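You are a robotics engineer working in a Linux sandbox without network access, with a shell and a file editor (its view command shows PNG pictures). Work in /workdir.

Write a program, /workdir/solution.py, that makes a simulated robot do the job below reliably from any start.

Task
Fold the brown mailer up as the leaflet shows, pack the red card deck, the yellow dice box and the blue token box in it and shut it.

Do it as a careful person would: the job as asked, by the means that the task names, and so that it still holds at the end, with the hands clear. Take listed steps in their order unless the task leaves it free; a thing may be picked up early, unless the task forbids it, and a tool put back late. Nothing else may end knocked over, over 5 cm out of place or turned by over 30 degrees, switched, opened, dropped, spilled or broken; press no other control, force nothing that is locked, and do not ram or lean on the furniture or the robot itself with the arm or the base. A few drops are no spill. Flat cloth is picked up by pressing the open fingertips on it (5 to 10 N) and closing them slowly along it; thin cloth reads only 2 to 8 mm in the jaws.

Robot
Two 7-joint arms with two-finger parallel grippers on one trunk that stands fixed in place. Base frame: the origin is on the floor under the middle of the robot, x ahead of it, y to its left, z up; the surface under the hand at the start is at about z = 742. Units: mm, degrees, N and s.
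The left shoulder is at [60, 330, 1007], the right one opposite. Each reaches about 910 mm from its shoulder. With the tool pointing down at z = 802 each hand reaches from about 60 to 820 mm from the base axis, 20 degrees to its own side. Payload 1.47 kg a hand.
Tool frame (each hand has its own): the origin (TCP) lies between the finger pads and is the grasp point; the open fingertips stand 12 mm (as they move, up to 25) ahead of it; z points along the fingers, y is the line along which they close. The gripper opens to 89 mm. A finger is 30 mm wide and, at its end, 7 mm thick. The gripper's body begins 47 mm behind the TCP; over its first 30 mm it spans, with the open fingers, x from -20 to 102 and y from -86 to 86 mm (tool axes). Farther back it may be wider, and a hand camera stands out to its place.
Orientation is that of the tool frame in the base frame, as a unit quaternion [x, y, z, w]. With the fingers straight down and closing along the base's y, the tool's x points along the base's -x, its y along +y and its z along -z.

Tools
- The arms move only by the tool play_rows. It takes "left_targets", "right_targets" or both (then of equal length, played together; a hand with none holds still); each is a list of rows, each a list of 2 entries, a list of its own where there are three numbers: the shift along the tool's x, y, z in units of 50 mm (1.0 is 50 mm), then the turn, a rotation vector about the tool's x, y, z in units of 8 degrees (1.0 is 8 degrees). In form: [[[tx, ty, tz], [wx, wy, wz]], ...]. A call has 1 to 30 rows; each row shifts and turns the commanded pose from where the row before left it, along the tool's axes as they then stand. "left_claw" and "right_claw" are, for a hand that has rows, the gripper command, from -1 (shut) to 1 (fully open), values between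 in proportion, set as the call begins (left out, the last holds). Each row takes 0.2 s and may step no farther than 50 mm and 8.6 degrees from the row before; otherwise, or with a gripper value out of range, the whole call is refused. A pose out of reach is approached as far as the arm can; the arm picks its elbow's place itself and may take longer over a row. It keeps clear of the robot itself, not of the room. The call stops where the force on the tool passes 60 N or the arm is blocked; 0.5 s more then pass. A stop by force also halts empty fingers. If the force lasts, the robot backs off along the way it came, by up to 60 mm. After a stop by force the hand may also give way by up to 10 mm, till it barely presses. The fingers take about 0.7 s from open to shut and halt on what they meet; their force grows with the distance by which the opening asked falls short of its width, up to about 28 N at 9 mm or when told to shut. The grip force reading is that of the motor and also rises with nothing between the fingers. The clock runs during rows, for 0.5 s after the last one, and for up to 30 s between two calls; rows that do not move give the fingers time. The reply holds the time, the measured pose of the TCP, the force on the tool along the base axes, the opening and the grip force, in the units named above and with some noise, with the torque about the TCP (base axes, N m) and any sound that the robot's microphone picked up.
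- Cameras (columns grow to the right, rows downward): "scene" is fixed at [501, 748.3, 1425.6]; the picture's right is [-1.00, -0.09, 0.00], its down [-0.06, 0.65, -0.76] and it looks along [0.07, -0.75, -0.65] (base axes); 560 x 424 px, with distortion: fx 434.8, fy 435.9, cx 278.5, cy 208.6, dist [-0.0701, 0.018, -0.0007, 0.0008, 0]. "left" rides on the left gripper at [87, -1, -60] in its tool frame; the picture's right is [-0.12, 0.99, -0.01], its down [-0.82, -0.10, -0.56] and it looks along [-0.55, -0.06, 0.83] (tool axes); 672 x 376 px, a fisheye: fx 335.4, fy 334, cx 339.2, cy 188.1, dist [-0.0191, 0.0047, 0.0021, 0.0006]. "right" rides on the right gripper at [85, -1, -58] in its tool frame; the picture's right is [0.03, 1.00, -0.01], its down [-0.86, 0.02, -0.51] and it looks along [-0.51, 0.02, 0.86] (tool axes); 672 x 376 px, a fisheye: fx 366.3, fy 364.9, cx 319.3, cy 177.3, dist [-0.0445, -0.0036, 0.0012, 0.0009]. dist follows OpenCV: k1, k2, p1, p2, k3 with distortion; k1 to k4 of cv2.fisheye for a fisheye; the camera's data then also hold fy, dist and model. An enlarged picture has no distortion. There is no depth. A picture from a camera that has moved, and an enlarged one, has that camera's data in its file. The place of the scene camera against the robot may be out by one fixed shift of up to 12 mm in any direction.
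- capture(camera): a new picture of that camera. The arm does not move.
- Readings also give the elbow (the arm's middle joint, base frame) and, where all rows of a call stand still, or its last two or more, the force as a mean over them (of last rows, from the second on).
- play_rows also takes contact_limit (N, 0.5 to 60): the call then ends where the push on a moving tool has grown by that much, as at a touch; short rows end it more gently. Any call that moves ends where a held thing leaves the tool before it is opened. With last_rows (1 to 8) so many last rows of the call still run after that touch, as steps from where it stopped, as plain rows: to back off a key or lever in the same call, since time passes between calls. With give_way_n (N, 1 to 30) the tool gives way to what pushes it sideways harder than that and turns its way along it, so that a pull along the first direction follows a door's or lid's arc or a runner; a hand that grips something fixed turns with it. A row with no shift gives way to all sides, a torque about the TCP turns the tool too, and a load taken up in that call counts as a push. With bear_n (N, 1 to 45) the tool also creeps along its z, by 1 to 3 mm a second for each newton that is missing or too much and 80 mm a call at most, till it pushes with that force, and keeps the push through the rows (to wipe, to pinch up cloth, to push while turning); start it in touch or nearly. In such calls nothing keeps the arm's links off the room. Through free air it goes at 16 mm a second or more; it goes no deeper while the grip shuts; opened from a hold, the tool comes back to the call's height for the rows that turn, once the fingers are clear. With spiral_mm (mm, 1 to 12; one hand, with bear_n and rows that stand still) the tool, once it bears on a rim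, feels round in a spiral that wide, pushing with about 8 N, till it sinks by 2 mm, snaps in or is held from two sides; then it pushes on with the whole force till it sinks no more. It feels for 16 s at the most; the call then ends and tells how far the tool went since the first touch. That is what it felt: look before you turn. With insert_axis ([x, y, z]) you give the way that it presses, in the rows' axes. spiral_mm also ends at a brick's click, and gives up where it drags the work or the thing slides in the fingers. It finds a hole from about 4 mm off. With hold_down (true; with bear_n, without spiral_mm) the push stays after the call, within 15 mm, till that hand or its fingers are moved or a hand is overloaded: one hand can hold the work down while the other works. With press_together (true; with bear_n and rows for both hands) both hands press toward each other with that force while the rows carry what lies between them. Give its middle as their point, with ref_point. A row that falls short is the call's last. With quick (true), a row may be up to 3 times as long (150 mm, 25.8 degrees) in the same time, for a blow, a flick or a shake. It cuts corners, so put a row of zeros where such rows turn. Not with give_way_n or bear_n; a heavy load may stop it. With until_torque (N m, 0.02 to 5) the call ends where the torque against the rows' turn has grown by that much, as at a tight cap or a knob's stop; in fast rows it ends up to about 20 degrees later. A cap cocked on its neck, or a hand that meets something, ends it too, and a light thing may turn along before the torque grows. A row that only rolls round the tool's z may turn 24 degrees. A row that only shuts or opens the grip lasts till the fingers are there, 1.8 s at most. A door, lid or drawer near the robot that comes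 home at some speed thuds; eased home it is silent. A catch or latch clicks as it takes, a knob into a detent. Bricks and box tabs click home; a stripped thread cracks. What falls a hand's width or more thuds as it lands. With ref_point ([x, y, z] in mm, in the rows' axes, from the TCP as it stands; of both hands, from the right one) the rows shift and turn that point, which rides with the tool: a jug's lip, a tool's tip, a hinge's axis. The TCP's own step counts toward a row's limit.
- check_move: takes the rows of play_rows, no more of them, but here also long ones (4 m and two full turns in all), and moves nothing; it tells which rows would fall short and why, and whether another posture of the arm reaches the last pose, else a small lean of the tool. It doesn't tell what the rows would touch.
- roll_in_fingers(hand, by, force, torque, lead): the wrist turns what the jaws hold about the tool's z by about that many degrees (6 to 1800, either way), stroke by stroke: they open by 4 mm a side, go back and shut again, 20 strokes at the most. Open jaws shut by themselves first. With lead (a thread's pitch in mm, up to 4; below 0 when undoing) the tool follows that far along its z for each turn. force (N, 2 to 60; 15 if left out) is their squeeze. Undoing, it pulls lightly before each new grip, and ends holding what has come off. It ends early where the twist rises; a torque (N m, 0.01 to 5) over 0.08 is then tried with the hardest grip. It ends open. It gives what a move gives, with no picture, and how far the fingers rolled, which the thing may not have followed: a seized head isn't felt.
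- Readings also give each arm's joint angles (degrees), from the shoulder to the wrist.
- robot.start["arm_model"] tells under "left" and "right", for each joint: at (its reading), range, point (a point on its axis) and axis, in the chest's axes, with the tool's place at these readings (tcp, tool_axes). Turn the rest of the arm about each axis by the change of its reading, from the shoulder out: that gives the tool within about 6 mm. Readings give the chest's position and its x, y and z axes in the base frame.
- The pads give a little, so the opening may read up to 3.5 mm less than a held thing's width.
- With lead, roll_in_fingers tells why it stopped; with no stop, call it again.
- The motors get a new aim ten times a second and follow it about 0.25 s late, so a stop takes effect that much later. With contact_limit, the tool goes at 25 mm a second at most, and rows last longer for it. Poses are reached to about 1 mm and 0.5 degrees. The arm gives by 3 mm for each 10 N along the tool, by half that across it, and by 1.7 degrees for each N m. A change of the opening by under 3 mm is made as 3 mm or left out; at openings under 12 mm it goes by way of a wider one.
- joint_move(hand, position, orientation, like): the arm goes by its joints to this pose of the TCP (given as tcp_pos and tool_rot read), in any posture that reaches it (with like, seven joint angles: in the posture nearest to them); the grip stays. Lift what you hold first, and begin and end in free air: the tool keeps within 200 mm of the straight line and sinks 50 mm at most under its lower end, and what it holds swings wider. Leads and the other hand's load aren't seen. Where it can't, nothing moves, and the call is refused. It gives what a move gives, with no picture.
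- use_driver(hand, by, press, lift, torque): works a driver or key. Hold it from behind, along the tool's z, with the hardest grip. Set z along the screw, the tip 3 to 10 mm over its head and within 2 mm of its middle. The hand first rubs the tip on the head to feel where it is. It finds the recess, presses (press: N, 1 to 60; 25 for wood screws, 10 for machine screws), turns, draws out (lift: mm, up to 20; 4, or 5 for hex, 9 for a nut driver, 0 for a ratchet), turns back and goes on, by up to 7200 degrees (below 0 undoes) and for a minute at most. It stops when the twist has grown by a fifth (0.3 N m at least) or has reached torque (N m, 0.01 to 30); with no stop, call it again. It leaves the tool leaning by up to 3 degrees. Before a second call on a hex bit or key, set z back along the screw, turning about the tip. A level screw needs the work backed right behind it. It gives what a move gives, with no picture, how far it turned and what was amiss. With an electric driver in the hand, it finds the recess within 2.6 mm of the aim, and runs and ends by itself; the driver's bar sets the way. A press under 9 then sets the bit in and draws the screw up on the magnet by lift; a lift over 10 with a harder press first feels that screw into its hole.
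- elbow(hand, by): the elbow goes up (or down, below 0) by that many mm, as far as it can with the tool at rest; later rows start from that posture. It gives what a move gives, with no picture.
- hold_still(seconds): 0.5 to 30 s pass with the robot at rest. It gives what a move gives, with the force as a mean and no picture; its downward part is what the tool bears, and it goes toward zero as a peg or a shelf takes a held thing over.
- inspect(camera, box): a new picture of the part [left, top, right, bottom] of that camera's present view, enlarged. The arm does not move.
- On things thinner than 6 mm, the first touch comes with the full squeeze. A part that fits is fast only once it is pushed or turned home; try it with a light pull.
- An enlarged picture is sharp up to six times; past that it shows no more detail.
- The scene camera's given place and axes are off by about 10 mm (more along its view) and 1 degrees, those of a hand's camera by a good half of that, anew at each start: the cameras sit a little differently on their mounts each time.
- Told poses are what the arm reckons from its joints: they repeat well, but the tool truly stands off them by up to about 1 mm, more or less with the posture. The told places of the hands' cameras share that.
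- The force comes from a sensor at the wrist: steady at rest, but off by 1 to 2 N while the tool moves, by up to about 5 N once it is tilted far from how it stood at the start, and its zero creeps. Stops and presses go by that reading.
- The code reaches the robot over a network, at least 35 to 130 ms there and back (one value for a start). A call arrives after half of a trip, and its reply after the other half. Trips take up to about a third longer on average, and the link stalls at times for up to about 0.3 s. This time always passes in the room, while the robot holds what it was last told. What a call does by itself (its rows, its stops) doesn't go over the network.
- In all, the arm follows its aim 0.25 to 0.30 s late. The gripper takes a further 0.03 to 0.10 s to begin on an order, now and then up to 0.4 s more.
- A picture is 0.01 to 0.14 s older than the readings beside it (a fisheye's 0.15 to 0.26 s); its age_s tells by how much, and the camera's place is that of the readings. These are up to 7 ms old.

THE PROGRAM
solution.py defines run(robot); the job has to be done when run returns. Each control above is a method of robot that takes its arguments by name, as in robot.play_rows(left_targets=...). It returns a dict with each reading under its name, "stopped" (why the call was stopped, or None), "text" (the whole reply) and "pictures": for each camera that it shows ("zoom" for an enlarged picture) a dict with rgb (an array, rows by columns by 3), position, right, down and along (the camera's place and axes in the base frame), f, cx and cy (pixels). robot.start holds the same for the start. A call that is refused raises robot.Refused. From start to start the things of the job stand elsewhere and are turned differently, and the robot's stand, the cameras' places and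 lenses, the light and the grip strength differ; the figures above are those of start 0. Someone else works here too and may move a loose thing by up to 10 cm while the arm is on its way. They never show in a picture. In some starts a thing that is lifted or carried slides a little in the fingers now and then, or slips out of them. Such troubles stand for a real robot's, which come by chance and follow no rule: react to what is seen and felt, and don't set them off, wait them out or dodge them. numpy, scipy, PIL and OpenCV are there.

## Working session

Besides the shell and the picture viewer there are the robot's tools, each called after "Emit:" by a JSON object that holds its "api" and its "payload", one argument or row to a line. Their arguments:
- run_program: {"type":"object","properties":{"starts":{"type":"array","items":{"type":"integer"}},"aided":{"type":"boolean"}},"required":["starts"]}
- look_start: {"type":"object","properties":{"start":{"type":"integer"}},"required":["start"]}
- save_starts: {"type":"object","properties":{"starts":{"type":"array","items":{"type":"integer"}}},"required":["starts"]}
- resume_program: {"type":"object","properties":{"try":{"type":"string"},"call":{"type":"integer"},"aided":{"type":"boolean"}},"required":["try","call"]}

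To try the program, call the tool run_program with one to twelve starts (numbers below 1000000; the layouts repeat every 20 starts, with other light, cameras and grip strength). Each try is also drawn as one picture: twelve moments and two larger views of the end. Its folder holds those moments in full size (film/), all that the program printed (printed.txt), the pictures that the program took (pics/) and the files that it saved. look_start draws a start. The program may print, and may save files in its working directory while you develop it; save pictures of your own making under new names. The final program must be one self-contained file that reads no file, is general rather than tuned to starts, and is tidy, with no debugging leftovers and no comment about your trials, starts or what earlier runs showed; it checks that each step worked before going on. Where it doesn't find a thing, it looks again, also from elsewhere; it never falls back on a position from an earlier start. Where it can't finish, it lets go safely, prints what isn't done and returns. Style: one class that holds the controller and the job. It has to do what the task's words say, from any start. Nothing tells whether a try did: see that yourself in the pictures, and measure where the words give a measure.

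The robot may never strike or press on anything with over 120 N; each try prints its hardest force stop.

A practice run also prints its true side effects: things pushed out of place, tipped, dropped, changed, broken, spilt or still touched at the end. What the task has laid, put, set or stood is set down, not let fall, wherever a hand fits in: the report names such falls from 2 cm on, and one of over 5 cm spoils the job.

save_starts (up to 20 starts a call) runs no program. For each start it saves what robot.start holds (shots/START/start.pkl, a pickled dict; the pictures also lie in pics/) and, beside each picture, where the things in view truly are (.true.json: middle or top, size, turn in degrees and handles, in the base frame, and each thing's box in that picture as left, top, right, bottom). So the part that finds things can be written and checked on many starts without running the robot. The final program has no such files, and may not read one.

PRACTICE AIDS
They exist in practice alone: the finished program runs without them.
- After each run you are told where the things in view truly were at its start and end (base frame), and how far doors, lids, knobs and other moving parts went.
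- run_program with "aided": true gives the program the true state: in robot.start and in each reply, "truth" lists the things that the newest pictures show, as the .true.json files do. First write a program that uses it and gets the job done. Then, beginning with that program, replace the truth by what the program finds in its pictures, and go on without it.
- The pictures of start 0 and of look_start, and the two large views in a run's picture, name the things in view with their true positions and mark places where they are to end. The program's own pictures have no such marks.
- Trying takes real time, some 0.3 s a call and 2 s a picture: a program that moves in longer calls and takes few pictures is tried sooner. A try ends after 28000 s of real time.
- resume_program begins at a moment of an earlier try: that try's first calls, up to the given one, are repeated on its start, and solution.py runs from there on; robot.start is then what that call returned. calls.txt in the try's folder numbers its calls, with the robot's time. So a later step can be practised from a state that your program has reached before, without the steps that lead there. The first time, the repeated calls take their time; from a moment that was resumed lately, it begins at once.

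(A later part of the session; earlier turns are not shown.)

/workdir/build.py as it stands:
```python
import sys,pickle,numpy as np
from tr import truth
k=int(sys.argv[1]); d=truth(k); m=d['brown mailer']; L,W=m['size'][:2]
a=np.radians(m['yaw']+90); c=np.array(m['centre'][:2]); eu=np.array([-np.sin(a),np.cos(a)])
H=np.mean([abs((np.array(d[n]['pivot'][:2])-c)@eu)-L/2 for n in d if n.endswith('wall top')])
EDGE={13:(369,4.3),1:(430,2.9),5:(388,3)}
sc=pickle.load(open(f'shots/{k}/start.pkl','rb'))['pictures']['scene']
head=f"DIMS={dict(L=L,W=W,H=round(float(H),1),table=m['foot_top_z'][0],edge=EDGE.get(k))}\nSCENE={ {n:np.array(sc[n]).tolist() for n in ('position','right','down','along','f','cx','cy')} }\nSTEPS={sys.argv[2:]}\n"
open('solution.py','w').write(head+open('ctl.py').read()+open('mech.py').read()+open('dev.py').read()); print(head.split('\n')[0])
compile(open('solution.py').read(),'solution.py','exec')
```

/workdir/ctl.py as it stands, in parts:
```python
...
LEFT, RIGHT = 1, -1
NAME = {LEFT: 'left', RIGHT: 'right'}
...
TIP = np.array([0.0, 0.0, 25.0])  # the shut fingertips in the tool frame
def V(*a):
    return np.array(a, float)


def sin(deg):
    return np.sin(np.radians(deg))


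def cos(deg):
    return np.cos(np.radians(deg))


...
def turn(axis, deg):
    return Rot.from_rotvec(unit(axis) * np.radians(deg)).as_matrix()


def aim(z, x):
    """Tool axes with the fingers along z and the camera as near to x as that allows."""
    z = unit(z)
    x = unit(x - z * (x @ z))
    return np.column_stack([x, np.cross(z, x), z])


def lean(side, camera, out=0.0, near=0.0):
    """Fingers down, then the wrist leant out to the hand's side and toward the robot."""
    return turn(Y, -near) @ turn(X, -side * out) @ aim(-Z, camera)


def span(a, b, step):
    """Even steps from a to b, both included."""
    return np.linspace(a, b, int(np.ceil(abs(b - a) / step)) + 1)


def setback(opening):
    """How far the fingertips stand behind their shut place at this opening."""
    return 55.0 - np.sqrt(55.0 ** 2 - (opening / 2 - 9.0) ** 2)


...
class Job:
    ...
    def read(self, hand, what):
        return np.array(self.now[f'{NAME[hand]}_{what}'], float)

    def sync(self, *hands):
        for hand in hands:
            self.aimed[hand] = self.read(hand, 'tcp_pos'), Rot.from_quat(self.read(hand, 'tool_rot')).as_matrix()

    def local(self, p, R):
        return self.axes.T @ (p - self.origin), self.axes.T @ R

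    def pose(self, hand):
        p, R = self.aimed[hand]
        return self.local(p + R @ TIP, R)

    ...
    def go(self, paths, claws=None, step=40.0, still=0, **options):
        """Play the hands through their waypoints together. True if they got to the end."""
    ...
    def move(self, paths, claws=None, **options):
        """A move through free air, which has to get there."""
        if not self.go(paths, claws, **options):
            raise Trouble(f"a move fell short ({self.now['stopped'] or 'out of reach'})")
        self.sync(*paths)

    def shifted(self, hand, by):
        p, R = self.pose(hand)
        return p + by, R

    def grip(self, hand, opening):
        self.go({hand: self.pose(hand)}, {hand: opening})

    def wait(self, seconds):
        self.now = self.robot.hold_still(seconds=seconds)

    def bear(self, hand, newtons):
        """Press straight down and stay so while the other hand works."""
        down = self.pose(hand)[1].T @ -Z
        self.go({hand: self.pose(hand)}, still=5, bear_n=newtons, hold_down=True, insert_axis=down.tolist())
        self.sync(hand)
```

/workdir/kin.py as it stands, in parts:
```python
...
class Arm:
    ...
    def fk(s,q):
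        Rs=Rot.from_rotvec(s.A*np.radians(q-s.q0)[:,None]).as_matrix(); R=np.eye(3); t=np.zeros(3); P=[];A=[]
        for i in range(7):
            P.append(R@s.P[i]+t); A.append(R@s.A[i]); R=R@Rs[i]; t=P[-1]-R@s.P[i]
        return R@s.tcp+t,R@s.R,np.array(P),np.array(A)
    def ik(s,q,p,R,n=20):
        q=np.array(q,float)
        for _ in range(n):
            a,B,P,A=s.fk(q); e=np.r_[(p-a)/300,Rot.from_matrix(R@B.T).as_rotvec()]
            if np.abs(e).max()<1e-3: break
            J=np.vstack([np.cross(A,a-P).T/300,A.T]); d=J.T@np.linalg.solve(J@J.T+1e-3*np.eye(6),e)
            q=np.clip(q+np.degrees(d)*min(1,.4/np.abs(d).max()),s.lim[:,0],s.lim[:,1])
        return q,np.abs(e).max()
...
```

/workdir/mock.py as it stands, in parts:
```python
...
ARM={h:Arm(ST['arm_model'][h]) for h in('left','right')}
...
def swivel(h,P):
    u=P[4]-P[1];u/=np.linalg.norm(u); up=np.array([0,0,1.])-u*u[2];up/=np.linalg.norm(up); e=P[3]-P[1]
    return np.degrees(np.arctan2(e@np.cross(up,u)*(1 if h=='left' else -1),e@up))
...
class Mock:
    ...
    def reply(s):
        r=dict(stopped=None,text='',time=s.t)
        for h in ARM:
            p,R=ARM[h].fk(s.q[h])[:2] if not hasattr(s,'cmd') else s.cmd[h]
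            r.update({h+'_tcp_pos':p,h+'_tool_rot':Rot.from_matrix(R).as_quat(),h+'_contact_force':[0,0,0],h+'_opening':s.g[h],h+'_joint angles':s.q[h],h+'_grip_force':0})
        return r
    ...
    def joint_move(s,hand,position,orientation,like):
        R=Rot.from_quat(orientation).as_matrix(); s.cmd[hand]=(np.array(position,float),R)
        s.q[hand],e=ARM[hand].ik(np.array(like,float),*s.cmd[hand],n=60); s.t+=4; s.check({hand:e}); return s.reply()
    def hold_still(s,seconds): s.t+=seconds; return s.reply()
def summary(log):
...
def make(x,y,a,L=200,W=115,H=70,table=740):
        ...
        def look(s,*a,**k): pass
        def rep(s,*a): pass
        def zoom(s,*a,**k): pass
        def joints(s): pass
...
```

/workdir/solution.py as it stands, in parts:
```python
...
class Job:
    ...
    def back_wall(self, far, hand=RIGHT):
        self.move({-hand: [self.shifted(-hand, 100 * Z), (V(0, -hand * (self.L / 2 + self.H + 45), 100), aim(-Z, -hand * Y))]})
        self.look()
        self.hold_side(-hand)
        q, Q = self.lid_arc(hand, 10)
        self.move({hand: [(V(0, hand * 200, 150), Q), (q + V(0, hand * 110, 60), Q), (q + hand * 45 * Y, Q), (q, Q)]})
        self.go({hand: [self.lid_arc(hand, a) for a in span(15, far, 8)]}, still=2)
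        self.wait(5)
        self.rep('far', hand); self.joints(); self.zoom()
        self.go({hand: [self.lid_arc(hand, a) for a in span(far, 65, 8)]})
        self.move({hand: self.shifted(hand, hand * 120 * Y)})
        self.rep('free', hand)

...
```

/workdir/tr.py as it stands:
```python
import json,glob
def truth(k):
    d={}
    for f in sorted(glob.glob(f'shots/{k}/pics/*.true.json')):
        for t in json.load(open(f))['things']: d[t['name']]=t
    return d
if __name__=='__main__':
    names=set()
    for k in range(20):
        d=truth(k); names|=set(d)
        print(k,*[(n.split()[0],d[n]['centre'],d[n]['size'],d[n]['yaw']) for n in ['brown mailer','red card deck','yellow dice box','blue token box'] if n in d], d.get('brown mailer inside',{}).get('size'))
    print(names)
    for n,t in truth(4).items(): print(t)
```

```bash
cd /workdir
cat > mech.py <<'EOF'
    def rest_pose(self, hand):
        return self.local(V(400, hand * 290, 920), aim(-Z, X - hand * Y))

    def settle(self, hand):
        """Bring the arm to its rest pose with the elbow out, where the wrist turns freely."""
        if np.abs(self.read(hand, 'joint angles') - POSTURE).max() > 15:
            p, R = self.rest_pose(hand)
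            self.now = self.robot.joint_move(hand=NAME[hand], position=(self.origin + self.axes @ (p - R @ TIP)).tolist(),
                                             orientation=Rot.from_matrix(self.axes @ R).as_quat().tolist(), like=POSTURE)
            self.sync(hand)

    def retire(self, *hands):
        self.move({h: self.rest_pose(h) for h in hands})
        for hand in hands:
            self.settle(hand)

    # ---- the job

    def ready(self):
        for hand in (LEFT, RIGHT):
            self.settle(hand)

    def drag(self):
        x, a = self.edge
        F = turn(Z, a)
        goal = V(x, 0, self.table) + F @ V(self.W / 2 + self.H - 48, 0, 0)
        hand = LEFT
        R = aim(-Z, X)
        z = 3 - setback(89)
        self.move({hand: [(V(0, 0, 60), R), (V(0, 0, z + 5), R)]}, {hand: 89})
        self.bear(hand, 20)
        self.rep('on', hand)
        p, R = self.pose(hand)
        p, R = self.local(goal + F @ p, F @ R)
        self.go({hand: (p, R)}, step=10, bear_n=20, still=3)
        self.sync(hand)
        self.rep('dragged', hand)
        print(p, Rot.from_matrix(self.pose(hand)[1] @ R.T).as_rotvec(degrees=True))
        self.move({hand: self.shifted(hand, 40 * Z)})
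        self.look()
        print(self.origin, goal)

    def hold_flat(self, hand, x, y, opening):
        """Pin the blank under two spread fingertips."""
        R = aim(-Z, X)
        p = V(x, y, 3 - setback(opening))
        self.move({hand: (p + 25 * Z, R)}, {hand: opening})
        self.go({hand: (p + 3 * Z, R)}, step=8)
        self.bear(hand, 25)

    def lid_arc(self, hand, a):
        r = self.H + self.W + 27
        off = 8 + 24 * max(cos(a), 0) + 6 * max(-cos(a), 0)
        p = V(self.W / 2 + r * cos(a) + off * sin(a), hand * (self.L / 2 - 38), max(17, 1.5 + r * sin(a) - off * cos(a)))
        return p, lean(hand, -hand * Y, out=60)

    def back_wall_start(self, hand=RIGHT):
        other = -hand
        R = aim(-Z, X)
        p = V(-self.W / 2 - self.H + 8 - 15, other * 45, 3)
        q, Q = self.lid_arc(hand, 0)
        out = hand * 40 * Y
        self.move({other: [(p + 30 * Z, R), (p + 3 * Z, R)], hand: [(q + out + 100 * Z, Q), (q + out, Q)]}, {other: 0, hand: 0})
        self.go({other: (p - 10 * Z, R)}, step=3, still=2)
        self.rep('lever', other)
        self.move({hand: (q, Q)}, step=20)
        self.move({other: [(p + z * Z, R) for z in (-6, -2, 30)]})
        self.hold_flat(other, -25, other * 45, 70)
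        self.go({hand: [self.lid_arc(hand, a) for a in span(10, 60, 6)]}, still=10)
        self.rep('60', hand)
        self.move({hand: [self.lid_arc(hand, a) for a in span(50, 12, 8)] + [(q + out, Q), (q + 3 * out + 60 * Z, Q)]})
        self.retire(hand)
        self.move({other: self.shifted(other, 25 * Z)})
        self.rep('out', hand)

    def front_arc(self, hand, a):
        near = 25
        R = lean(hand, -hand * Y, out=20, near=near)
        up = np.interp(a, [90 - near - 5, 90 - near + 5], [18, 0])
        r = self.H - 18 + up
        p = V(-self.W / 2 - r * cos(a) - 1.5 * sin(a), hand * 55, 1.5 + r * sin(a) - 1.5 * cos(a))
        return p + R @ V(12, hand * 7, up), R

    def front_wall(self, far, hand=RIGHT):
        self.hold_flat(-hand, self.W / 2 - 22, -hand * 45, 70)
        p, R = self.front_arc(hand, 0)
        self.move({hand: [(p + V(-12, 0, 60), R), (p + V(-12, 0, -6), R)]}, {hand: 0})
        self.go({hand: [(p - 6 * Z, R)] + [self.front_arc(hand, a) for a in span(0, 40, 5)]}, still=2)
        self.rep('40', hand)
        self.go({hand: [self.front_arc(hand, a) for a in span(45, far, 8)]}, still=2)
        self.wait(5)
        self.rep('far', hand); self.joints()
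        self.go({hand: [self.front_arc(hand, a) for a in span(far, 60, 10)]})
        self.move({hand: self.shifted(hand, V(-10, 0, 60)), -hand: self.shifted(-hand, 110 * Z)})
        self.retire(hand)
        self.rep('free', hand)

    def back_wall(self, far, hand=RIGHT):
        other = -hand
        y = other * (self.L / 2 + 2 * self.H - 28)
        self.move({other: (V(25, y, 100), aim(-Z, X))})
        self.look()
        self.hold_flat(other, 25, y, 45)
        q, Q = self.lid_arc(hand, 10)
        self.move({hand: [(q + V(0, hand * 120, 60), Q), (q + hand * 40 * Y, Q), (q, Q)]})
        self.go({hand: [self.lid_arc(hand, a) for a in span(15, far, 8)]}, still=2)
        self.wait(5)
        self.zoom(); self.rep('far', hand); self.joints()
        self.go({hand: [self.lid_arc(hand, a) for a in span(far, 65, 8)]})
        self.move({hand: self.shifted(hand, hand * 130 * Y), other: self.shifted(other, V(0, other * 20, 100))})
        self.retire(hand, other)
        self.zoom(); self.rep('free', hand)

    def hold_front(self, hand):
        """Pinch the front wall from above, near this hand's end."""
        R = lean(hand, -hand * Y, out=30)
        p = V(-self.W / 2, hand * (self.L / 2 - 55), self.H - 22)
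        self.move({hand: [(p - 70 * R[:, 2] - 5 * X, R), (p - 5 * X, R)]}, {hand: 40})
        self.go({hand: (p, R)}, {hand: 0}, still=2)
        self.rep('pinched', hand)

    def let_go(self, hand):
        self.grip(hand, 30)
        self.move({hand: self.shifted(hand, -70 * self.pose(hand)[1][:, 2])})
        self.retire(hand)

    def carry_box(self, hand, x, y, a):
        p, R = self.pose(hand)
        self.origin, self.axes = V(x, y, self.table), turn(Z, a)
        self.move({hand: (p, R)}, step=15)

    def ear_arc(self, hand, end, a):
        out = np.interp(a, [50, 120], [45, 20])
        R = lean(hand, -X, out=out, near=np.interp(a, [30, 90], [0, 8]) if end > 0 else 0)
        along = hand * cos(a) * Y - end * sin(a) * X
        normal = end * cos(a) * X + hand * sin(a) * Y
        clear = 1.5 + 14 * abs(normal @ R[:, 0]) + 7 * abs(normal @ R[:, 1])
        hinge = V(end * self.W / 2, hand * (self.L / 2 - 3.3), np.interp(a, [50, 120], [13, 24]))
        return hinge + (0.45 * self.W - 16) * along + clear * normal, R

    def ear(self, hand, end, far):
        p, R = self.ear_arc(hand, end, -12)
        self.move({hand: [(p + V(0, hand * 70, 70), R), (p + hand * 30 * Y, R), (p, R)]}, {hand: 0})
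        self.go({hand: [self.ear_arc(hand, end, a) for a in span(-5, 30, 8)]}, still=2)
        self.rep('30', hand, -hand)
        self.go({hand: [self.ear_arc(hand, end, a) for a in span(38, 90, 8)]}, still=2)
        self.rep('90', hand)
        self.go({hand: [self.ear_arc(hand, end, a) for a in span(98, far, 8)]})
        self.wait(5)
        self.rep('far', hand, -hand)
        p, R = self.ear_arc(hand, end, 70)
        self.move({hand: [self.ear_arc(hand, end, a) for a in span(far, 70, 15)] + [(p + V(0, hand * 60, 60), R)]})
        self.rep('free', hand)

    def side_arc(self, hand, a):
        R = lean(hand, -X, out=np.interp(a, [35, 85], [45, 0]))
        up = np.interp(a, [30, 45], [18, 0])
        r = 2 * self.H + 6 - 18 + up
        p = V(-5, hand * (self.L / 2 + r * cos(a) + 1.5 * sin(a)), 1.5 + r * sin(a) - 1.5 * cos(a))
        return p + R @ V(0, hand * 7, up), R

    def roll_arc(self, hand, b, opening):
        r = self.H - 22
        face = self.L / 2 - np.interp(b, [0, 90, 180], [-8.5, -3, 8.2]) - r * sin(b)
        z = self.H + np.interp(b, [0, 90, 180], [8, 6, 2]) + r * cos(b)
        return V(-5, hand * (face + opening / 2), z - setback(opening)), aim(-Z, -X)

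    def side_wall(self, hand):
        other = -hand
        p, R = self.side_arc(hand, 10)
        held = self.pose(other)
        self.move({hand: [(p + V(0, hand * 30, 60), R), (p + hand * 30 * Y, R)], other: self.shifted(other, 50 * Z)}, {hand: 0}, step=25)
        self.rep('lifted', other)
        self.move({hand: (p, R)})
        self.go({other: held}, step=12)
        self.rep('down', hand, other)
        self.go({hand: [self.side_arc(hand, a) for a in span(15, 85, 6)]}, still=2)
        self.rep('85', hand, other)
        self.go({hand: self.roll_arc(hand, -15, 50)}, {hand: 50})
        for b0, b1 in ((-10, 40), (50, 90), (100, 120)):
            self.go({hand: [self.roll_arc(hand, b, 50) for b in span(b0, b1, 10)]}, still=2)
            self.rep(f'b{b1}', hand, other)
        for b, opening in ((140, 38), (158, 26)):
            self.go({hand: self.roll_arc(hand, b, opening)}, {hand: opening}, still=2)
            self.rep(f'b{b}', hand, other)
        self.go({hand: self.roll_arc(hand, 180, 10)}, {hand: 0}, still=4)
        self.zoom(); self.rep('shut', hand, other)
        self.grip(hand, 30)
        self.move({hand: self.shifted(hand, 80 * Z)})
        self.rep('free', hand)
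        self.retire(hand)

EOF
python3 - <<'EOF'
from mock import *
a=ARM['left']; c=.5**.5; R=np.array([[c,-c,0],[-c,-c,0],[0,0,-1]])
q=np.array([-80,50,110,120,-40,70,15.])
for j2 in (40,50,60,70):
    for it in range(80):
        q[1]=j2; q,e=a.ik(q,np.array([400,290,945]),R)
    P=a.fk(q)[2]; print('  ',q,swivel('left',P).round(),P[3])
EOF
```

```text
   [-113.   40.  128.  142.  -33.   69.  -10.] 37.0 [  33.  497. 1252.]
   [-103.   50.  122.  140.  -42.   76.   -2.] 51.0 [  56.  541. 1217.]
   [-95.  60. 120. 139. -49.  84.   5.] 63.0 [  83.  574. 1176.]
   [-89.  70. 119. 138. -55.  93.  10.] 75.0 [ 111.  596. 1131.]
```

```bash
cd /workdir && python3 - <<'EOF'
from mock import *
a=ARM['left']; c=.5**.5; R=np.array([[c,-c,0],[-c,-c,0],[0,0,-1]])
q=np.array([-80,50,110,120,-40,70,15.])
for j2 in (40,50,60,70):
    for it in range(80):
        q[1]=j2; q,e=a.ik(q,np.array([440,280,945]),R)
    P=a.fk(q)[2]; print('  ',q,swivel('left',P).round(),P[3])
EOF
sed -i 's/V(400, hand \* 290, 920)/V(440, hand * 280, 920)/' mech.py
sed -i 's/^TIP = .*/&\nPOSTURE = [-91, 50, 116, 133, -44, 76, 2]  # joints of either arm at rest, elbow out/' ctl.py
time python3 mock.py "[(425,0,0),(440,60,15),(440,-60,-15),(545,0,14),(545,0,-14)]" ready back_wall_start "front_wall(150)" "back_wall(150)"
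python3 mock.py "[(510,0,0)]" ready "hold_front(1)" "ear(-1,1,155)" "ear(-1,-1,155)" "retire(-1)" "side_wall(-1)" "let_go(1)"
```

```text
   [-98.  40. 116. 134. -38.  71.  -6.] 42.0 [  83.  506. 1246.]
   [-91.  50. 114. 133. -46.  78.   0.] 54.0 [ 104.  542. 1211.]
   [-85.  60. 113. 132. -53.  86.   6.] 66.0 [ 127.  569. 1171.]
   [-80.  70. 114. 131. -59.  94.  11.] 77.0 [ 152.  586. 1128.]
back_wall_start
(425, 0, 0)      22s arms  162 |L err  -0 J2   4 J4 133 J6  26 body 114 tab  45 lim  31(J4) sw  4.. 50 |R err  -0 J2  47 J4  77 J6  49 body 184 tab  32 lim  14(J2) sw 50.. 96
(440, 60, 15)    27s arms  -38 |L err  -0 J2   4 J4 136 J6  24 body 121 tab  45 lim  28(J4) sw-10.. 50 |R err-331 J2   9 J4  -3 J6  44 body 142 tab  31 lim   0(J4) sw-121.. 90
(440, -60, -15)  22s arms  159 |L err  -0 J2  19 J4 119 J6  33 body 144 tab  45 lim  37(J4) sw 18.. 50 |R err  -0 J2  47 J4  96 J6  42 body 136 tab  32 lim  13(J2) sw 51.. 97
(545, 0, 14)     28s arms   -8 |L err  -0 J2  23 J4 110 J6  40 body 223 tab  45 lim  44(J4) sw 23.. 50 |R err-552 J2  49 J4  -3 J6   6 body  66 tab-102 lim   0(J2) sw-175.. 84
(545, 0, -14)    23s arms  162 |L err  -0 J2  31 J4 106 J6  42 body 242 tab  45 lim  45(J4) sw 30.. 50 |R err  -0 J2  47 J4  59 J6  43 body 192 tab  32 lim  14(J2) sw 51.. 97
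front_wall(150)
(425, 0, 0)      29s arms   44 |L err  -0 J2  18 J4 120 J6  39 body 256 tab  57 lim  53(J4) sw 16.. 21 |R err -28 J2   0 J4 104 J6   2 body  54 tab   5 lim   0(J5) sw -8.. 53
(440, 60, 15)    25s arms   44 |L err  -0 J2  12 J4 127 J6  37 body 248 tab  57 lim  47(J4) sw 11.. 21 |R err  -0 J2  34 J4 134 J6  19 body  86 tab   5 lim  21(J4) sw 34.. 55
(440, -60, -15)  28s arms   44 |L err  -0 J2  34 J4 103 J6  49 body 273 tab  57 lim  68(J4) sw 29.. 31 |R err  -0 J2   3 J4 106 J6   0 body  56 tab   5 lim  14(J5) sw-27.. 53
(545, 0, 14)     25s arms   44 |L err  -0 J2  39 J4  96 J6  52 body 303 tab  57 lim  70(J2) sw 31.. 33 |R err  -0 J2  45 J4 126 J6  29 body 176 tab   5 lim  30(J4) sw 48.. 59
(545, 0, -14)    24s arms   44 |L err  -0 J2  47 J4  87 J6  58 body 302 tab  57 lim  62(J2) sw 39.. 40 |R err  -0 J2   3 J4 129 J6   8 body 146 tab   5 lim  31(J4) sw  3.. 50
back_wall(150)
(425, 0, 0)      29s arms  221 |L err  -0 J2   2 J4 124 J6  31 body 223 tab  57 lim  39(J4) sw-17.. 53 |R err  -0 J2  47 J4  77 J6  25 body  86 tab  32 lim  14(J4) sw 50.. 97
(440, 60, 15)    34s arms  227 |L err  -0 J2   0 J4 133 J6  25 body 169 tab  57 lim  28(J4) sw-23.. 53 |R err -25 J2   7 J4   1 J6  25 body 165 tab  32 lim   4(J4) sw-122.. 85
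(440, -60, -15)  29s arms  156 |L err  -0 J2   7 J4 107 J6  43 body 247 tab  57 lim  46(J4) sw  7.. 53 |R err  -0 J2  44 J4  96 J6  12 body  47 tab  32 lim   7(J4) sw 47.. 97
(545, 0, 14)     34s arms  194 |L err  -0 J2  10 J4 103 J6  40 body 248 tab  57 lim  46(J4) sw 11.. 53 |R err-547 J2  46 J4  -3 J6   9 body  77 tab-100 lim   0(J2) sw-172.. 81
(545, 0, -14)    25s arms  223 |L err  -0 J2  27 J4  90 J6  56 body 249 tab  57 lim  47(J4) sw 29.. 39 |R err  -0 J2  42 J4  59 J6   4 body 151 tab  32 lim  17(J2) sw 45.. 91
hold_front(1)
(510, 0, 0)       4s arms  223 |L err  -0 J2  52 J4 133 J6  39 body 233 tab  88 lim  42(J4) sw 55.. 70
ear(-1,1,155)
(510, 0, 0)      20s arms   78 |R err  -0 J2  52 J4 108 J6  53 body 146 tab  22 lim  15(J2) sw 55.. 99
ear(-1,-1,155)
(510, 0, 0)      17s arms   61 |R err  -0 J2  85 J4 125 J6  52 body 136 tab  23 lim  16(J2) sw 84.. 98
retire(-1)
(510, 0, 0)       4s arms  171 |R err  -0 J2  50 J4 133 J6  59 body 197 tab 101 lim  25(J2) sw 54.. 93
side_wall(-1)
(510, 0, 0)      27s arms   34 |L err  -0 J2  67 J4 133 J6  40 body 251 tab  88 lim  47(J4) sw 66.. 68 |R err  -0 J2  52 J4 112 J6  60 body 123 tab  17 lim  12(J2) sw 56..102
let_go(1)
(510, 0, 0)       4s arms  223 |L err  -0 J2  48 J4 133 J6  40 body 234 tab  88 lim  43(J4) sw 51.. 69
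real	0m4.007s
user	0m3.778s
sys	0m0.384s
```

```bash
cd /workdir && python3 - <<'EOF'
s=open('mock.py').read()
s=s.replace("    def hold_still(s,seconds)",'''    def elbow(s,hand,by):
        a=ARM[hand]; z0=a.fk(s.q[hand])[2][3][2]
        for i in range(200):
            p,R,P,A=a.fk(s.q[hand]); d=z0+by-P[3][2]
            if abs(d)<3: break
            n=np.linalg.svd(np.vstack([np.cross(A,p-P).T/300,A.T]))[2][-1]; dz=a.fk(s.q[hand]+n)[2][3][2]-P[3][2]
            s.q[hand],e=a.ik(s.q[hand]+n*np.sign(dz*d)*1.5,*s.cmd[hand])
        s.t+=2; return s.reply()
    def hold_still(s,seconds)''')
open('mock.py','w').write(s)
s=open('mech.py').read()
s=s.replace("    # ---- the job\n",'''    def elbow(self, hand, height):
        """Swing the elbow to this height over the shoulder."""
        by = self.now['chest position'][2] + height - self.read(hand, 'elbow')[2]
        if abs(by) > 15:
            self.now = self.robot.elbow(hand=NAME[hand], by=float(by))
            self.sync(hand)

    # ---- the job
''')
open('mech.py','w').write(s)
s=open('mock.py').read()
s=s.replace("h+'_grip_force':0}","h+'_grip_force':0,h+'_elbow':ARM[h].fk(s.q[h])[2][3],'chest position':[0,0,1007]}")
open('mock.py','w').write(s)
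EOF
for e in 200 120 50; do python3 mock.py "[(420,0,0),(420,50,0),(420,-50,0),(440,0,15),(545,0,14),(545,0,0)]" ready "s.elbow(-1,$e)" "front_wall(150)" | cut -c1-30,105-; done
for e in 270 240; do python3 mock.py "[(420,0,0),(420,50,0),(420,-50,0),(440,0,-15),(545,0,-14),(545,0,0)]" ready "s.elbow(-1,$e)" "s.elbow(1,$e-150)" back_wall_start ready "s.elbow(-1,$e)"  "back_wall(150)" ; done
```

```text
front_wall(150)
(420, 0, 0)      26s arms   44R err  -0 J2  12 J4 134 J6   7 body  49 tab   5 lim  15(J4) sw 11.. 54
(420, 50, 0)     30s arms   44R err  -0 J2   1 J4 108 J6   1 body  49 tab   5 lim  19(J6) sw-48.. 53
(420, -50, 0)    26s arms   44R err  -0 J2  31 J4 134 J6  17 body  50 tab   5 lim   9(J4) sw 31.. 55
(440, 0, 15)     26s arms   44R err  -0 J2  43 J4 134 J6  26 body  87 tab   5 lim  15(J4) sw 45.. 59
(545, 0, 14)     26s arms   44R err  -0 J2  45 J4 126 J6  29 body 176 tab   5 lim  30(J4) sw 48.. 59
(545, 0, 0)      26s arms   44R err  -0 J2  32 J4 129 J6  22 body 158 tab   5 lim  30(J4) sw 33.. 53
front_wall(150)
(420, 0, 0)      30s arms   44R err  -0 J2  49 J4 131 J6  53 body  50 tab   5 lim  14(J4) sw 53.. 78
(420, 50, 0)     30s arms   44R err  -0 J2  49 J4 131 J6  53 body  50 tab   5 lim  21(J4) sw 53.. 78
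(420, -50, 0)    30s arms   44R err  -0 J2  49 J4 131 J6  55 body  50 tab   5 lim   6(J4) sw 53.. 80
(440, 0, 15)     30s arms   44R err  -0 J2  49 J4 131 J6  56 body  87 tab   5 lim  13(J4) sw 53.. 87
(545, 0, 14)     30s arms   44R err  -0 J2  49 J4 128 J6  54 body 175 tab   5 lim  27(J2) sw 53.. 88
(545, 0, 0)      30s arms   44R err  -0 J2  49 J4 131 J6  54 body 158 tab   5 lim  29(J4) sw 53.. 78
front_wall(150)
(420, 0, 0)      30s arms   44R err  -0 J2  49 J4 129 J6  70 body  50 tab   5 lim  12(J4) sw 53.. 96
(420, 50, 0)     30s arms   44R err  -0 J2  49 J4 129 J6  70 body  50 tab   5 lim  20(J4) sw 53.. 95
(420, -50, 0)    30s arms   44R err  -0 J2  49 J4 129 J6  70 body  43 tab   5 lim   4(J4) sw 53.. 98
(440, 0, 15)     30s arms   44R err  -0 J2  49 J4 129 J6  67 body  84 tab   5 lim  11(J2) sw 53..106
(545, 0, 14)     30s arms   44R err  -0 J2  49 J4 129 J6  67 body 118 tab   5 lim  11(J2) sw 53..106
(545, 0, 0)      30s arms   44R err  -0 J2  49 J4 129 J6  69 body 158 tab   5 lim  20(J2) sw 53.. 97
back_wall_start
(420, 0, 0)      26s arms  162 |L err  -0 J2  50 J4 130 J6  54 body 109 tab  45 lim  34(J4) sw 50.. 75 |R err  -0 J2  25 J4  81 J6  39 body 241 tab  32 lim  29(J2) sw 24.. 75
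(420, 50, 0)     26s arms  162 |L err  -0 J2  53 J4 135 J6  56 body 109 tab  45 lim  29(J4) sw 53.. 76 |R err  -0 J2  25 J4  79 J6  34 body 245 tab  32 lim  28(J2) sw 24.. 75
(420, -50, 0)    26s arms  162 |L err  -0 J2  49 J4 122 J6  54 body 109 tab  45 lim  38(J4) sw 49.. 75 |R err  -0 J2  26 J4  79 J6  42 body 234 tab  32 lim  29(J2) sw 24.. 76
(440, 0, -15)    26s arms  162 |L err  -0 J2  57 J4 124 J6  61 body 144 tab  45 lim  36(J4) sw 58.. 76 |R err  -0 J2  27 J4 100 J6  22 body 224 tab  32 lim  31(J2) sw 25.. 75
(545, 0, -14)    27s arms  162 |L err  -0 J2  62 J4 104 J6  66 body 244 tab  45 lim  47(J4) sw 62.. 76 |R err  -0 J2  24 J4  61 J6  34 body 236 tab  32 lim  25(J2) sw 24.. 76
(545, 0, 0)      27s arms   -8 |L err  -0 J2  59 J4 106 J6  63 body 234 tab  45 lim  47(J4) sw 58.. 75 |R err-554 J2  25 J4  -3 J6   8 body  75 tab-109 lim   0(J2) sw-173.. 69
back_wall(150)
(420, 0, 0)      29s arms  227 |L err  -0 J2  27 J4 133 J6  39 body 228 tab  57 lim  41(J4) sw 27.. 50 |R err  -0 J2  27 J4  80 J6   9 body  60 tab  32 lim   8(J4) sw 25.. 76
(420, 50, 0)     29s arms  227 |L err  -0 J2  31 J4 133 J6  41 body 221 tab  57 lim  39(J4) sw 31.. 50 |R err  -0 J2  27 J4  78 J6   0 body  74 tab  32 lim  11(J4) sw 25.. 76
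(420, -50, 0)    29s arms  227 |L err  -0 J2  23 J4 133 J6  39 body 239 tab  57 lim  44(J4) sw 24.. 49 |R err  -0 J2  27 J4  78 J6  25 body  59 tab  32 lim   7(J4) sw 25.. 76
(440, 0, -15)    29s arms  227 |L err  -0 J2  34 J4 121 J6  49 body 252 tab  57 lim  48(J4) sw 36.. 48 |R err  -0 J2  28 J4 100 J6   0 body  31 tab  32 lim   3(J4) sw 27.. 76
(545, 0, -14)    29s arms  227 |L err  -0 J2  36 J4  96 J6  59 body 251 tab  57 lim  47(J4) sw 38.. 48 |R err  -0 J2  27 J4  60 J6   1 body 129 tab  32 lim  21(J4) sw 25.. 76
(545, 0, 0)      30s arms  227 |L err  -0 J2  34 J4 111 J6  52 body 252 tab  57 lim  48(J4) sw 36.. 48 |R err -40 J2   9 J4  23 J6  17 body 183 tab  30 lim  26(J4) sw 10..150
back_wall_start
(420, 0, 0)      22s arms  162 |L err  -0 J2  62 J4 129 J6  65 body 109 tab  45 lim  35(J4) sw 62.. 83 |R err  -0 J2  37 J4  79 J6  44 body 205 tab  32 lim  20(J2) sw 38.. 88
(420, 50, 0)     22s arms  162 |L err  -0 J2  64 J4 134 J6  67 body 109 tab  45 lim  29(J4) sw 65.. 83 |R err  -0 J2  37 J4  77 J6  39 body 212 tab  32 lim  20(J2) sw 38.. 87
(420, -50, 0)    22s arms  162 |L err  -0 J2  60 J4 122 J6  64 body 109 tab  45 lim  39(J4) sw 61.. 83 |R err  -0 J2  37 J4  78 J6  49 body 198 tab  32 lim  20(J2) sw 38.. 88
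(440, 0, -15)    22s arms  162 |L err  -0 J2  68 J4 124 J6  71 body 144 tab  45 lim  36(J4) sw 69.. 84 |R err  -0 J2  37 J4  98 J6  28 body 178 tab  32 lim  21(J2) sw 39.. 87
(545, 0, -14)    23s arms  162 |L err  -0 J2  71 J4 104 J6  75 body 244 tab  45 lim  42(J2) sw 72.. 84 |R err  -0 J2  37 J4  59 J6  38 body 209 tab  32 lim  19(J2) sw 38.. 88
(545, 0, 0)      27s arms   -8 |L err  -0 J2  68 J4 106 J6  72 body 234 tab  45 lim  42(J2) sw 68.. 83 |R err-554 J2  40 J4  -3 J6   8 body  75 tab-109 lim   0(J2) sw-173.. 82
back_wall(150)
(420, 0, 0)      29s arms  227 |L err  -0 J2  27 J4 133 J6  39 body 228 tab  57 lim  41(J4) sw 27.. 50 |R err  -0 J2  34 J4  80 J6  12 body  68 tab  32 lim  10(J4) sw 35.. 85
(420, 50, 0)     29s arms  227 |L err  -0 J2  31 J4 133 J6  41 body 221 tab  57 lim  39(J4) sw 31.. 50 |R err  -0 J2  35 J4  78 J6   2 body  83 tab  32 lim  13(J4) sw 36.. 84
(420, -50, 0)    29s arms  227 |L err  -0 J2  23 J4 133 J6  39 body 239 tab  57 lim  44(J4) sw 24.. 49 |R err  -0 J2  34 J4  78 J6  30 body  65 tab  32 lim   9(J4) sw 35.. 86
(440, 0, -15)    25s arms  227 |L err  -0 J2  34 J4 121 J6  49 body 252 tab  57 lim  48(J4) sw 36.. 48 |R err  -0 J2  37 J4  98 J6   2 body  37 tab  32 lim   5(J4) sw 39.. 88
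(545, 0, -14)    25s arms  227 |L err  -0 J2  36 J4  96 J6  59 body 251 tab  57 lim  47(J4) sw 38.. 48 |R err  -0 J2  35 J4  60 J6   1 body 139 tab  32 lim  20(J2) sw 36.. 85
(545, 0, 0)      30s arms  227 |L err  -0 J2  34 J4 111 J6  52 body 252 tab  57 lim  48(J4) sw 36.. 48 |R err -41 J2   9 J4  23 J6  17 body 183 tab  30 lim  26(J4) sw 10..150
```

```bash
cd /workdir && cat > ed.py <<'EOF'
"""ed.sub(file, name, text): replace method(s) by name; text may hold several methods"""
import re
def put(text,f='mech.py'):
    s=open(f).read()
    for m in re.split(r'(?m)^(?=    def )',text.strip('\n')+'\n'):
        if not m.strip(): continue
        n=re.match(r'    def (\w+)',m)[1]; m=m.rstrip('\n')+'\n\n'
        k=re.search(r'(?ms)^    def '+n+r'\(.*?(?=^    def |^    # ----|\Z)',s)
        s=s[:k.start()]+m+s[k.end():] if k else s+m
    open(f,'w').write(s)
def rep(a,b,f='mech.py'):
    s=open(f).read(); assert a in s,a; open(f,'w').write(s.replace(a,b))
EOF
python3 - <<'EOF'
from ed import *
put('''
    def lid_arc(self, hand, a):
        T = turn(Y, -a)
        R = turn(Z, hand * 20) @ lean(hand, X, out=np.interp(a, [15, 150], [52, 105]))
        under = np.interp(a, [15, 100], [20, 8.5])
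        p = V(self.W / 2, 0, 1.5) + T @ V(self.H + self.W + 36, hand * (self.L / 2 - 36), -under)
        p[2] = max(p[2], 10)
        return p, T @ R

    def back_wall_start(self, hand=RIGHT):
        other = -hand
        R = aim(-Z, X)
        p = V(-self.W / 2 - self.H + 8 - 15, other * 45, 3)
        q, Q = self.lid_arc(hand, 0)
        out = hand * 40 * Y
        self.elbow(other, 130)
        self.elbow(hand, 265)
        self.move({other: [(p + 30 * Z, R), (p + 3 * Z, R)], hand: [(q + 2 * out + 100 * Z, Q), (q + out, Q)]}, {other: 0, hand: 0})
        self.go({other: (p - 10 * Z, R)}, step=3, still=2)
        self.rep('lever', other)
        self.move({hand: (q, Q)}, step=20)
        self.move({other: [(p + z * Z, R) for z in (-6, -2, 30)]})
        self.hold_flat(other, -25, other * 45, 70)
        self.go({hand: [self.lid_arc(hand, a) for a in span(10, 60, 6)]}, still=10)
        self.rep('60', hand)
        self.move({hand: [self.lid_arc(hand, a) for a in span(50, 12, 8)] + [(q + 2 * out, Q), (q + 3 * out + 60 * Z, Q)]})
        self.move({other: self.shifted(other, 40 * Z)})
        self.retire(hand, other)
        self.rep('out', hand)
''')
rep("        self.hold_flat(-hand, self.W / 2 - 22","        self.elbow(hand, 130)\n        self.hold_flat(-hand, self.W / 2 - 22")
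rep("        self.retire(hand)\n        self.rep('free', hand)\n\n    def back_wall(","        self.retire(hand, -hand)\n        self.rep('free', hand)\n\n    def back_wall(")
rep("        self.move({other: (V(25, y, 100), aim(-Z, X))})\n        self.look()\n","        self.elbow(hand, 265)\n        self.look()\n")
rep("(q + V(0, hand * 120, 60), Q), (q + hand * 40 * Y, Q)","(q + V(0, hand * 120, 60), Q), (q + hand * 80 * Y, Q)")
EOF
python3 mock.py "[(420,0,0),(420,50,0),(420,-50,0),(440,0,-15),(545,0,-14),(545,0,0)]" ready back_wall_start "front_wall(150,1)"  "back_wall(150)"
```

```text
back_wall_start
(420, 0, 0)      32s arms  158 |L err  -0 J2  45 J4 130 J6  50 body 109 tab  45 lim  34(J4) sw 45.. 72 |R err  -0 J2  18 J4 100 J6   0 body  97 tab  11 lim   6(J2) sw 19..108
(420, 50, 0)     32s arms  158 |L err  -0 J2  47 J4 131 J6  51 body 109 tab  45 lim  28(J4) sw 47.. 72 |R err  -0 J2  17 J4  97 J6   1 body 123 tab  11 lim   8(J2) sw 18..104
(420, -50, 0)    32s arms  158 |L err  -0 J2  44 J4 123 J6  50 body 109 tab  45 lim  38(J4) sw 44.. 72 |R err  -0 J2  19 J4 101 J6   1 body  88 tab  11 lim   5(J2) sw 20..109
(440, 0, -15)    33s arms  158 |L err  -0 J2  53 J4 125 J6  57 body 144 tab  45 lim  35(J4) sw 53.. 73 |R err  -0 J2  24 J4 113 J6   1 body 189 tab  11 lim  27(J2) sw 25.. 84
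(545, 0, -14)    33s arms  158 |L err  -0 J2  58 J4 104 J6  63 body 244 tab  45 lim  47(J4) sw 58.. 73 |R err  -0 J2  18 J4  82 J6   1 body 131 tab  11 lim   9(J2) sw 19..102
(545, 0, 0)      32s arms  158 |L err  -0 J2  55 J4 106 J6  60 body 234 tab  45 lim  47(J4) sw 54.. 72 |R err  -0 J2   8 J4  50 J6   2 body 128 tab  11 lim   4(J2) sw  9..110
front_wall(150,1)
(420, 0, 0)      28s arms   44 |L err  -0 J2  64 J4 131 J6  51 body  50 tab   5 lim  14(J4) sw 64.. 76 |R err  -0 J2  25 J4 119 J6  45 body 249 tab  57 lim  47(J4) sw 26.. 50
(420, 50, 0)     28s arms   44 |L err  -0 J2  63 J4 131 J6  52 body  50 tab   5 lim   6(J4) sw 69.. 77 |R err  -0 J2  24 J4 112 J6  48 body 250 tab  57 lim  47(J4) sw 26.. 48
(420, -50, 0)    28s arms   44 |L err  -0 J2  58 J4 131 J6  49 body  50 tab   5 lim  21(J4) sw 58.. 75 |R err  -0 J2  25 J4 126 J6  43 body 247 tab  57 lim  46(J4) sw 26.. 51
(440, 0, -15)    32s arms   44 |L err  -0 J2  49 J4 131 J6  54 body  87 tab   5 lim  14(J4) sw 53.. 84 |R err  -0 J2  22 J4 119 J6  44 body 249 tab  57 lim  47(J4) sw 23.. 49
(545, 0, -14)    26s arms   44 |L err  -0 J2  63 J4 127 J6  48 body 176 tab   5 lim  30(J4) sw 70.. 81 |R err  -0 J2  28 J4  96 J6  54 body 251 tab  57 lim  47(J4) sw 30.. 47
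(545, 0, 0)      28s arms   44 |L err  -0 J2  65 J4 131 J6  50 body 158 tab   5 lim  30(J4) sw 71.. 75 |R err  -0 J2  30 J4  91 J6  57 body 251 tab  57 lim  47(J4) sw 32.. 47
back_wall(150)
(420, 0, 0)      38s arms  230 |L err  -0 J2  54 J4 131 J6  61 body 239 tab  57 lim  44(J4) sw 56.. 70 |R err -11 J2  21 J4 106 J6   1 body  55 tab  -9 lim   0(J2) sw 17..115
(420, 50, 0)     38s arms  230 |L err  -0 J2  56 J4 131 J6  62 body 231 tab  57 lim  42(J4) sw 57.. 69 |R err -22 J2  20 J4 103 J6   1 body  63 tab  -9 lim   0(J2) sw 14..116
(420, -50, 0)    38s arms  230 |L err  -0 J2  51 J4 131 J6  59 body 245 tab  57 lim  46(J4) sw 53.. 70 |R err  -5 J2  23 J4 108 J6   1 body  46 tab  -9 lim   0(J2) sw 20..115
(440, 0, -15)    38s arms  230 |L err  -0 J2  35 J4 121 J6  50 body 252 tab  57 lim  48(J4) sw 37.. 50 |R err -25 J2  11 J4 104 J6   2 body 106 tab  -9 lim   0(J5) sw  0.. 96
(545, 0, -14)    38s arms  231 |L err  -0 J2  56 J4  95 J6  70 body 257 tab  57 lim  49(J4) sw 60.. 67 |R err -31 J2  18 J4  89 J6   1 body  70 tab  -9 lim   0(J2) sw 11..117
(545, 0, 0)      38s arms  230 |L err  -0 J2  56 J4 109 J6  67 body 258 tab  57 lim  50(J4) sw 59.. 70 |R err  -3 J2  22 J4  64 J6   2 body  77 tab  -9 lim   0(J2) sw 19..115
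```

```bash
cd /workdir && python3 - <<'EOF'
from ed import *
put('''
    def lid_arc(self, hand, a):
        r = self.H + self.W + 32
        off = 8 + 24 * max(cos(a), 0) + 6 * max(-cos(a), 0)
        p = V(self.W / 2 + r * cos(a) + off * sin(a), hand * (self.L / 2 - 38), max(17, 1.5 + r * sin(a) - off * cos(a)))
        return p, turn(Z, hand * np.interp(a, [20, 150], PP[:2])) @ lean(hand, -hand * Y, out=np.interp(a, [20, 150], PP[2:4]))
''')
EOF
cat > scan.py <<'EOF'
from mock import *
import itertools
for PP in itertools.product((8,),(0,-25),(60,),(40,60,85),(285,240,160)):
    log=[]
    for pl in [(420,0,0),(440,0,-15),(545,0,-14),(535,0,0)]:
        s,g=make(*pl); g['PP']=PP; s.ready(); s.elbow(-1,PP[4]); s.robot.log=[]; q,Q=s.lid_arc(-1,0)
        s.move({-1:[(q+[0,-80,100],Q),(q,Q)]+[s.lid_arc(-1,a) for a in list(range(0,161,10))+list(range(160,60,-10))]}); s.move({-1:s.shifted(-1,np.array([0,-130,0]))}); log+=s.robot.log
    print(PP,summary(log))
EOF
python3 scan.py
```

```text
(8, 0, 60, 40, 285) arms  212 |R err-551 J2   8 J4  -3 J6   3 body  55 tab-241 lim   0(J1) sw-29..175
(8, 0, 60, 40, 240) arms  212 |R err  -7 J2  15 J4  28 J6   0 body  78 tab  38 lim  10(J4) sw 15.. 87
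(8, 0, 60, 40, 160) arms  212 |R err  -7 J2  41 J4  25 J6  14 body  96 tab  38 lim   6(J2) sw 41..106
(8, 0, 60, 60, 285) arms  252 |R err-566 J2   8 J4  -3 J6   0 body  22 tab-236 lim   0(J1) sw-29..175
(8, 0, 60, 60, 240) arms  252 |R err  -7 J2  32 J4  28 J6   1 body  18 tab  38 lim   4(J4) sw 32.. 91
(8, 0, 60, 60, 160) arms  252 |R err  -7 J2  60 J4  25 J6  11 body  62 tab  38 lim   6(J2) sw 62..109
(8, 0, 60, 85, 285) arms  259 |R err-621 J2   8 J4  -3 J6   0 body   7 tab-236 lim   0(J1) sw-29..175
(8, 0, 60, 85, 240) arms  259 |R err  -7 J2  40 J4  28 J6   1 body  -3 tab  33 lim  11(J4) sw 43..106
(8, 0, 60, 85, 160) arms  259 |R err  -7 J2  64 J4  25 J6   1 body  -1 tab  -6 lim   0(J2) sw 68..122
(8, -25, 60, 40, 285) arms  212 |R err-458 J2   8 J4  -3 J6  11 body 107 tab-223 lim   0(J1) sw-29..175
(8, -25, 60, 40, 240) arms  212 |R err  -7 J2  40 J4  28 J6  20 body 121 tab  38 lim  19(J2) sw 43.. 87
(8, -25, 60, 40, 160) arms  212 |R err  -7 J2  50 J4  25 J6  35 body 116 tab  38 lim   6(J2) sw 50..106
(8, -25, 60, 60, 285) arms  254 |R err-426 J2   8 J4  -3 J6   7 body  93 tab-218 lim   0(J1) sw-29..175
(8, -25, 60, 60, 240) arms  254 |R err  -7 J2  40 J4  28 J6  18 body 108 tab  38 lim  19(J2) sw 43.. 90
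(8, -25, 60, 60, 160) arms  254 |R err  -7 J2  64 J4  25 J6  35 body 101 tab  38 lim   6(J2) sw 65..110
(8, -25, 60, 85, 285) arms  261 |R err-387 J2   8 J4  -3 J6  11 body  97 tab-203 lim   0(J1) sw-29..175
(8, -25, 60, 85, 240) arms  261 |R err  -7 J2  40 J4  28 J6  20 body  59 tab  38 lim   6(J2) sw 43..108
(8, -25, 60, 85, 160) arms  261 |R err  -7 J2  64 J4  25 J6  35 body  13 tab  13 lim   0(J2) sw 68..122
```

```bash
cd /workdir && python3 - <<'EOF'
from ed import *
rep("PP[:2]","[10, -25]"); rep("PP[2:4]","[60, 50]")
rep("        self.elbow(hand, 265)\n","")
rep("(q + 2 * out, Q), (q + 3","(q + out, Q), (q + 3")
rep("(q + hand * 80 * Y, Q)","(q + hand * 45 * Y, Q)")
EOF
python3 mock.py "[(420,0,0),(440,0,15),(545,0,14),(540,0,8)]" ready "back_wall_start(1)" "front_wall(150,-1)"  "back_wall(150,1)"
python3 build.py 13 ready drag "back_wall_start(1)" "front_wall(148,-1)"  "back_wall(150,1)" "s.look()" "hold_front(1)" "carry_box(1,500,0,0)" "s.look()" "ear(-1,1,155)" "ear(-1,-1,155)" "retire(-1)" "s.zoom()"
```

```text
back_wall_start(1)
(420, 0, 0)      24s arms  166 |L err  -0 J2  47 J4  88 J6  38 body 169 tab  32 lim  14(J2) sw 50.. 96 |R err  -0 J2  45 J4 130 J6  50 body 109 tab  45 lim  34(J4) sw 45.. 72
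(440, 0, 15)     24s arms  166 |L err  -0 J2  47 J4 103 J6  24 body 150 tab  32 lim  16(J2) sw 50.. 93 |R err  -0 J2  53 J4 125 J6  57 body 144 tab  45 lim  35(J4) sw 53.. 72
(545, 0, 14)     24s arms  166 |L err  -0 J2  47 J4  71 J6  36 body 179 tab  32 lim  14(J2) sw 50.. 95 |R err  -0 J2  58 J4 104 J6  63 body 244 tab  45 lim  47(J4) sw 58.. 72
(540, 0, 8)      25s arms  166 |L err  -0 J2  47 J4  59 J6  44 body 196 tab  32 lim  14(J2) sw 51.. 96 |R err  -0 J2  56 J4 106 J6  61 body 236 tab  45 lim  46(J4) sw 56.. 72
front_wall(150,-1)
(420, 0, 0)      28s arms   44 |L err  -0 J2  21 J4 120 J6  44 body 248 tab  57 lim  46(J4) sw 22.. 46 |R err  -0 J2  64 J4 131 J6  50 body  50 tab   5 lim  14(J4) sw 64.. 76
(440, 0, 15)     32s arms   44 |L err  -0 J2  16 J4 120 J6  43 body 248 tab  57 lim  47(J4) sw 18.. 45 |R err  -0 J2  49 J4 131 J6  54 body  87 tab   5 lim  14(J4) sw 53.. 84
(545, 0, 14)     32s arms   44 |L err  -0 J2  23 J4  96 J6  53 body 250 tab  57 lim  47(J4) sw 25.. 44 |R err  -0 J2  49 J4 128 J6  51 body 175 tab   5 lim  29(J4) sw 53.. 85
(540, 0, 8)      32s arms   44 |L err  -0 J2  25 J4  95 J6  54 body 250 tab  57 lim  47(J4) sw 27.. 45 |R err  -0 J2  49 J4 130 J6  52 body 164 tab   5 lim  28(J4) sw 53.. 80
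back_wall(150,1)
(420, 0, 0)      25s arms  220 |L err  -0 J2  43 J4  89 J6  36 body 156 tab  35 lim  18(J2) sw 45.. 91 |R err  -0 J2  54 J4 131 J6  61 body 239 tab  57 lim  44(J4) sw 55.. 70
(440, 0, 15)     24s arms  220 |L err  -0 J2  42 J4 104 J6  19 body 137 tab  35 lim  21(J2) sw 44.. 89 |R err  -0 J2  35 J4 121 J6  50 body 252 tab  57 lim  48(J4) sw 37.. 49
(545, 0, 14)     25s arms  220 |L err  -0 J2  39 J4  72 J6  32 body 200 tab  35 lim  19(J2) sw 40.. 87 |R err  -0 J2  36 J4  96 J6  59 body 251 tab  57 lim  48(J4) sw 39.. 49
(540, 0, 8)      25s arms  220 |L err  -0 J2  38 J4  60 J6  41 body 211 tab  35 lim  18(J2) sw 40.. 88 |R err  -0 J2  35 J4 104 J6  56 body 251 tab  57 lim  48(J4) sw 38.. 48
DIMS={'L': 216.0, 'W': 115.0, 'H': 66.9, 'table': 734.0, 'edge': (369, 4.3)}
```

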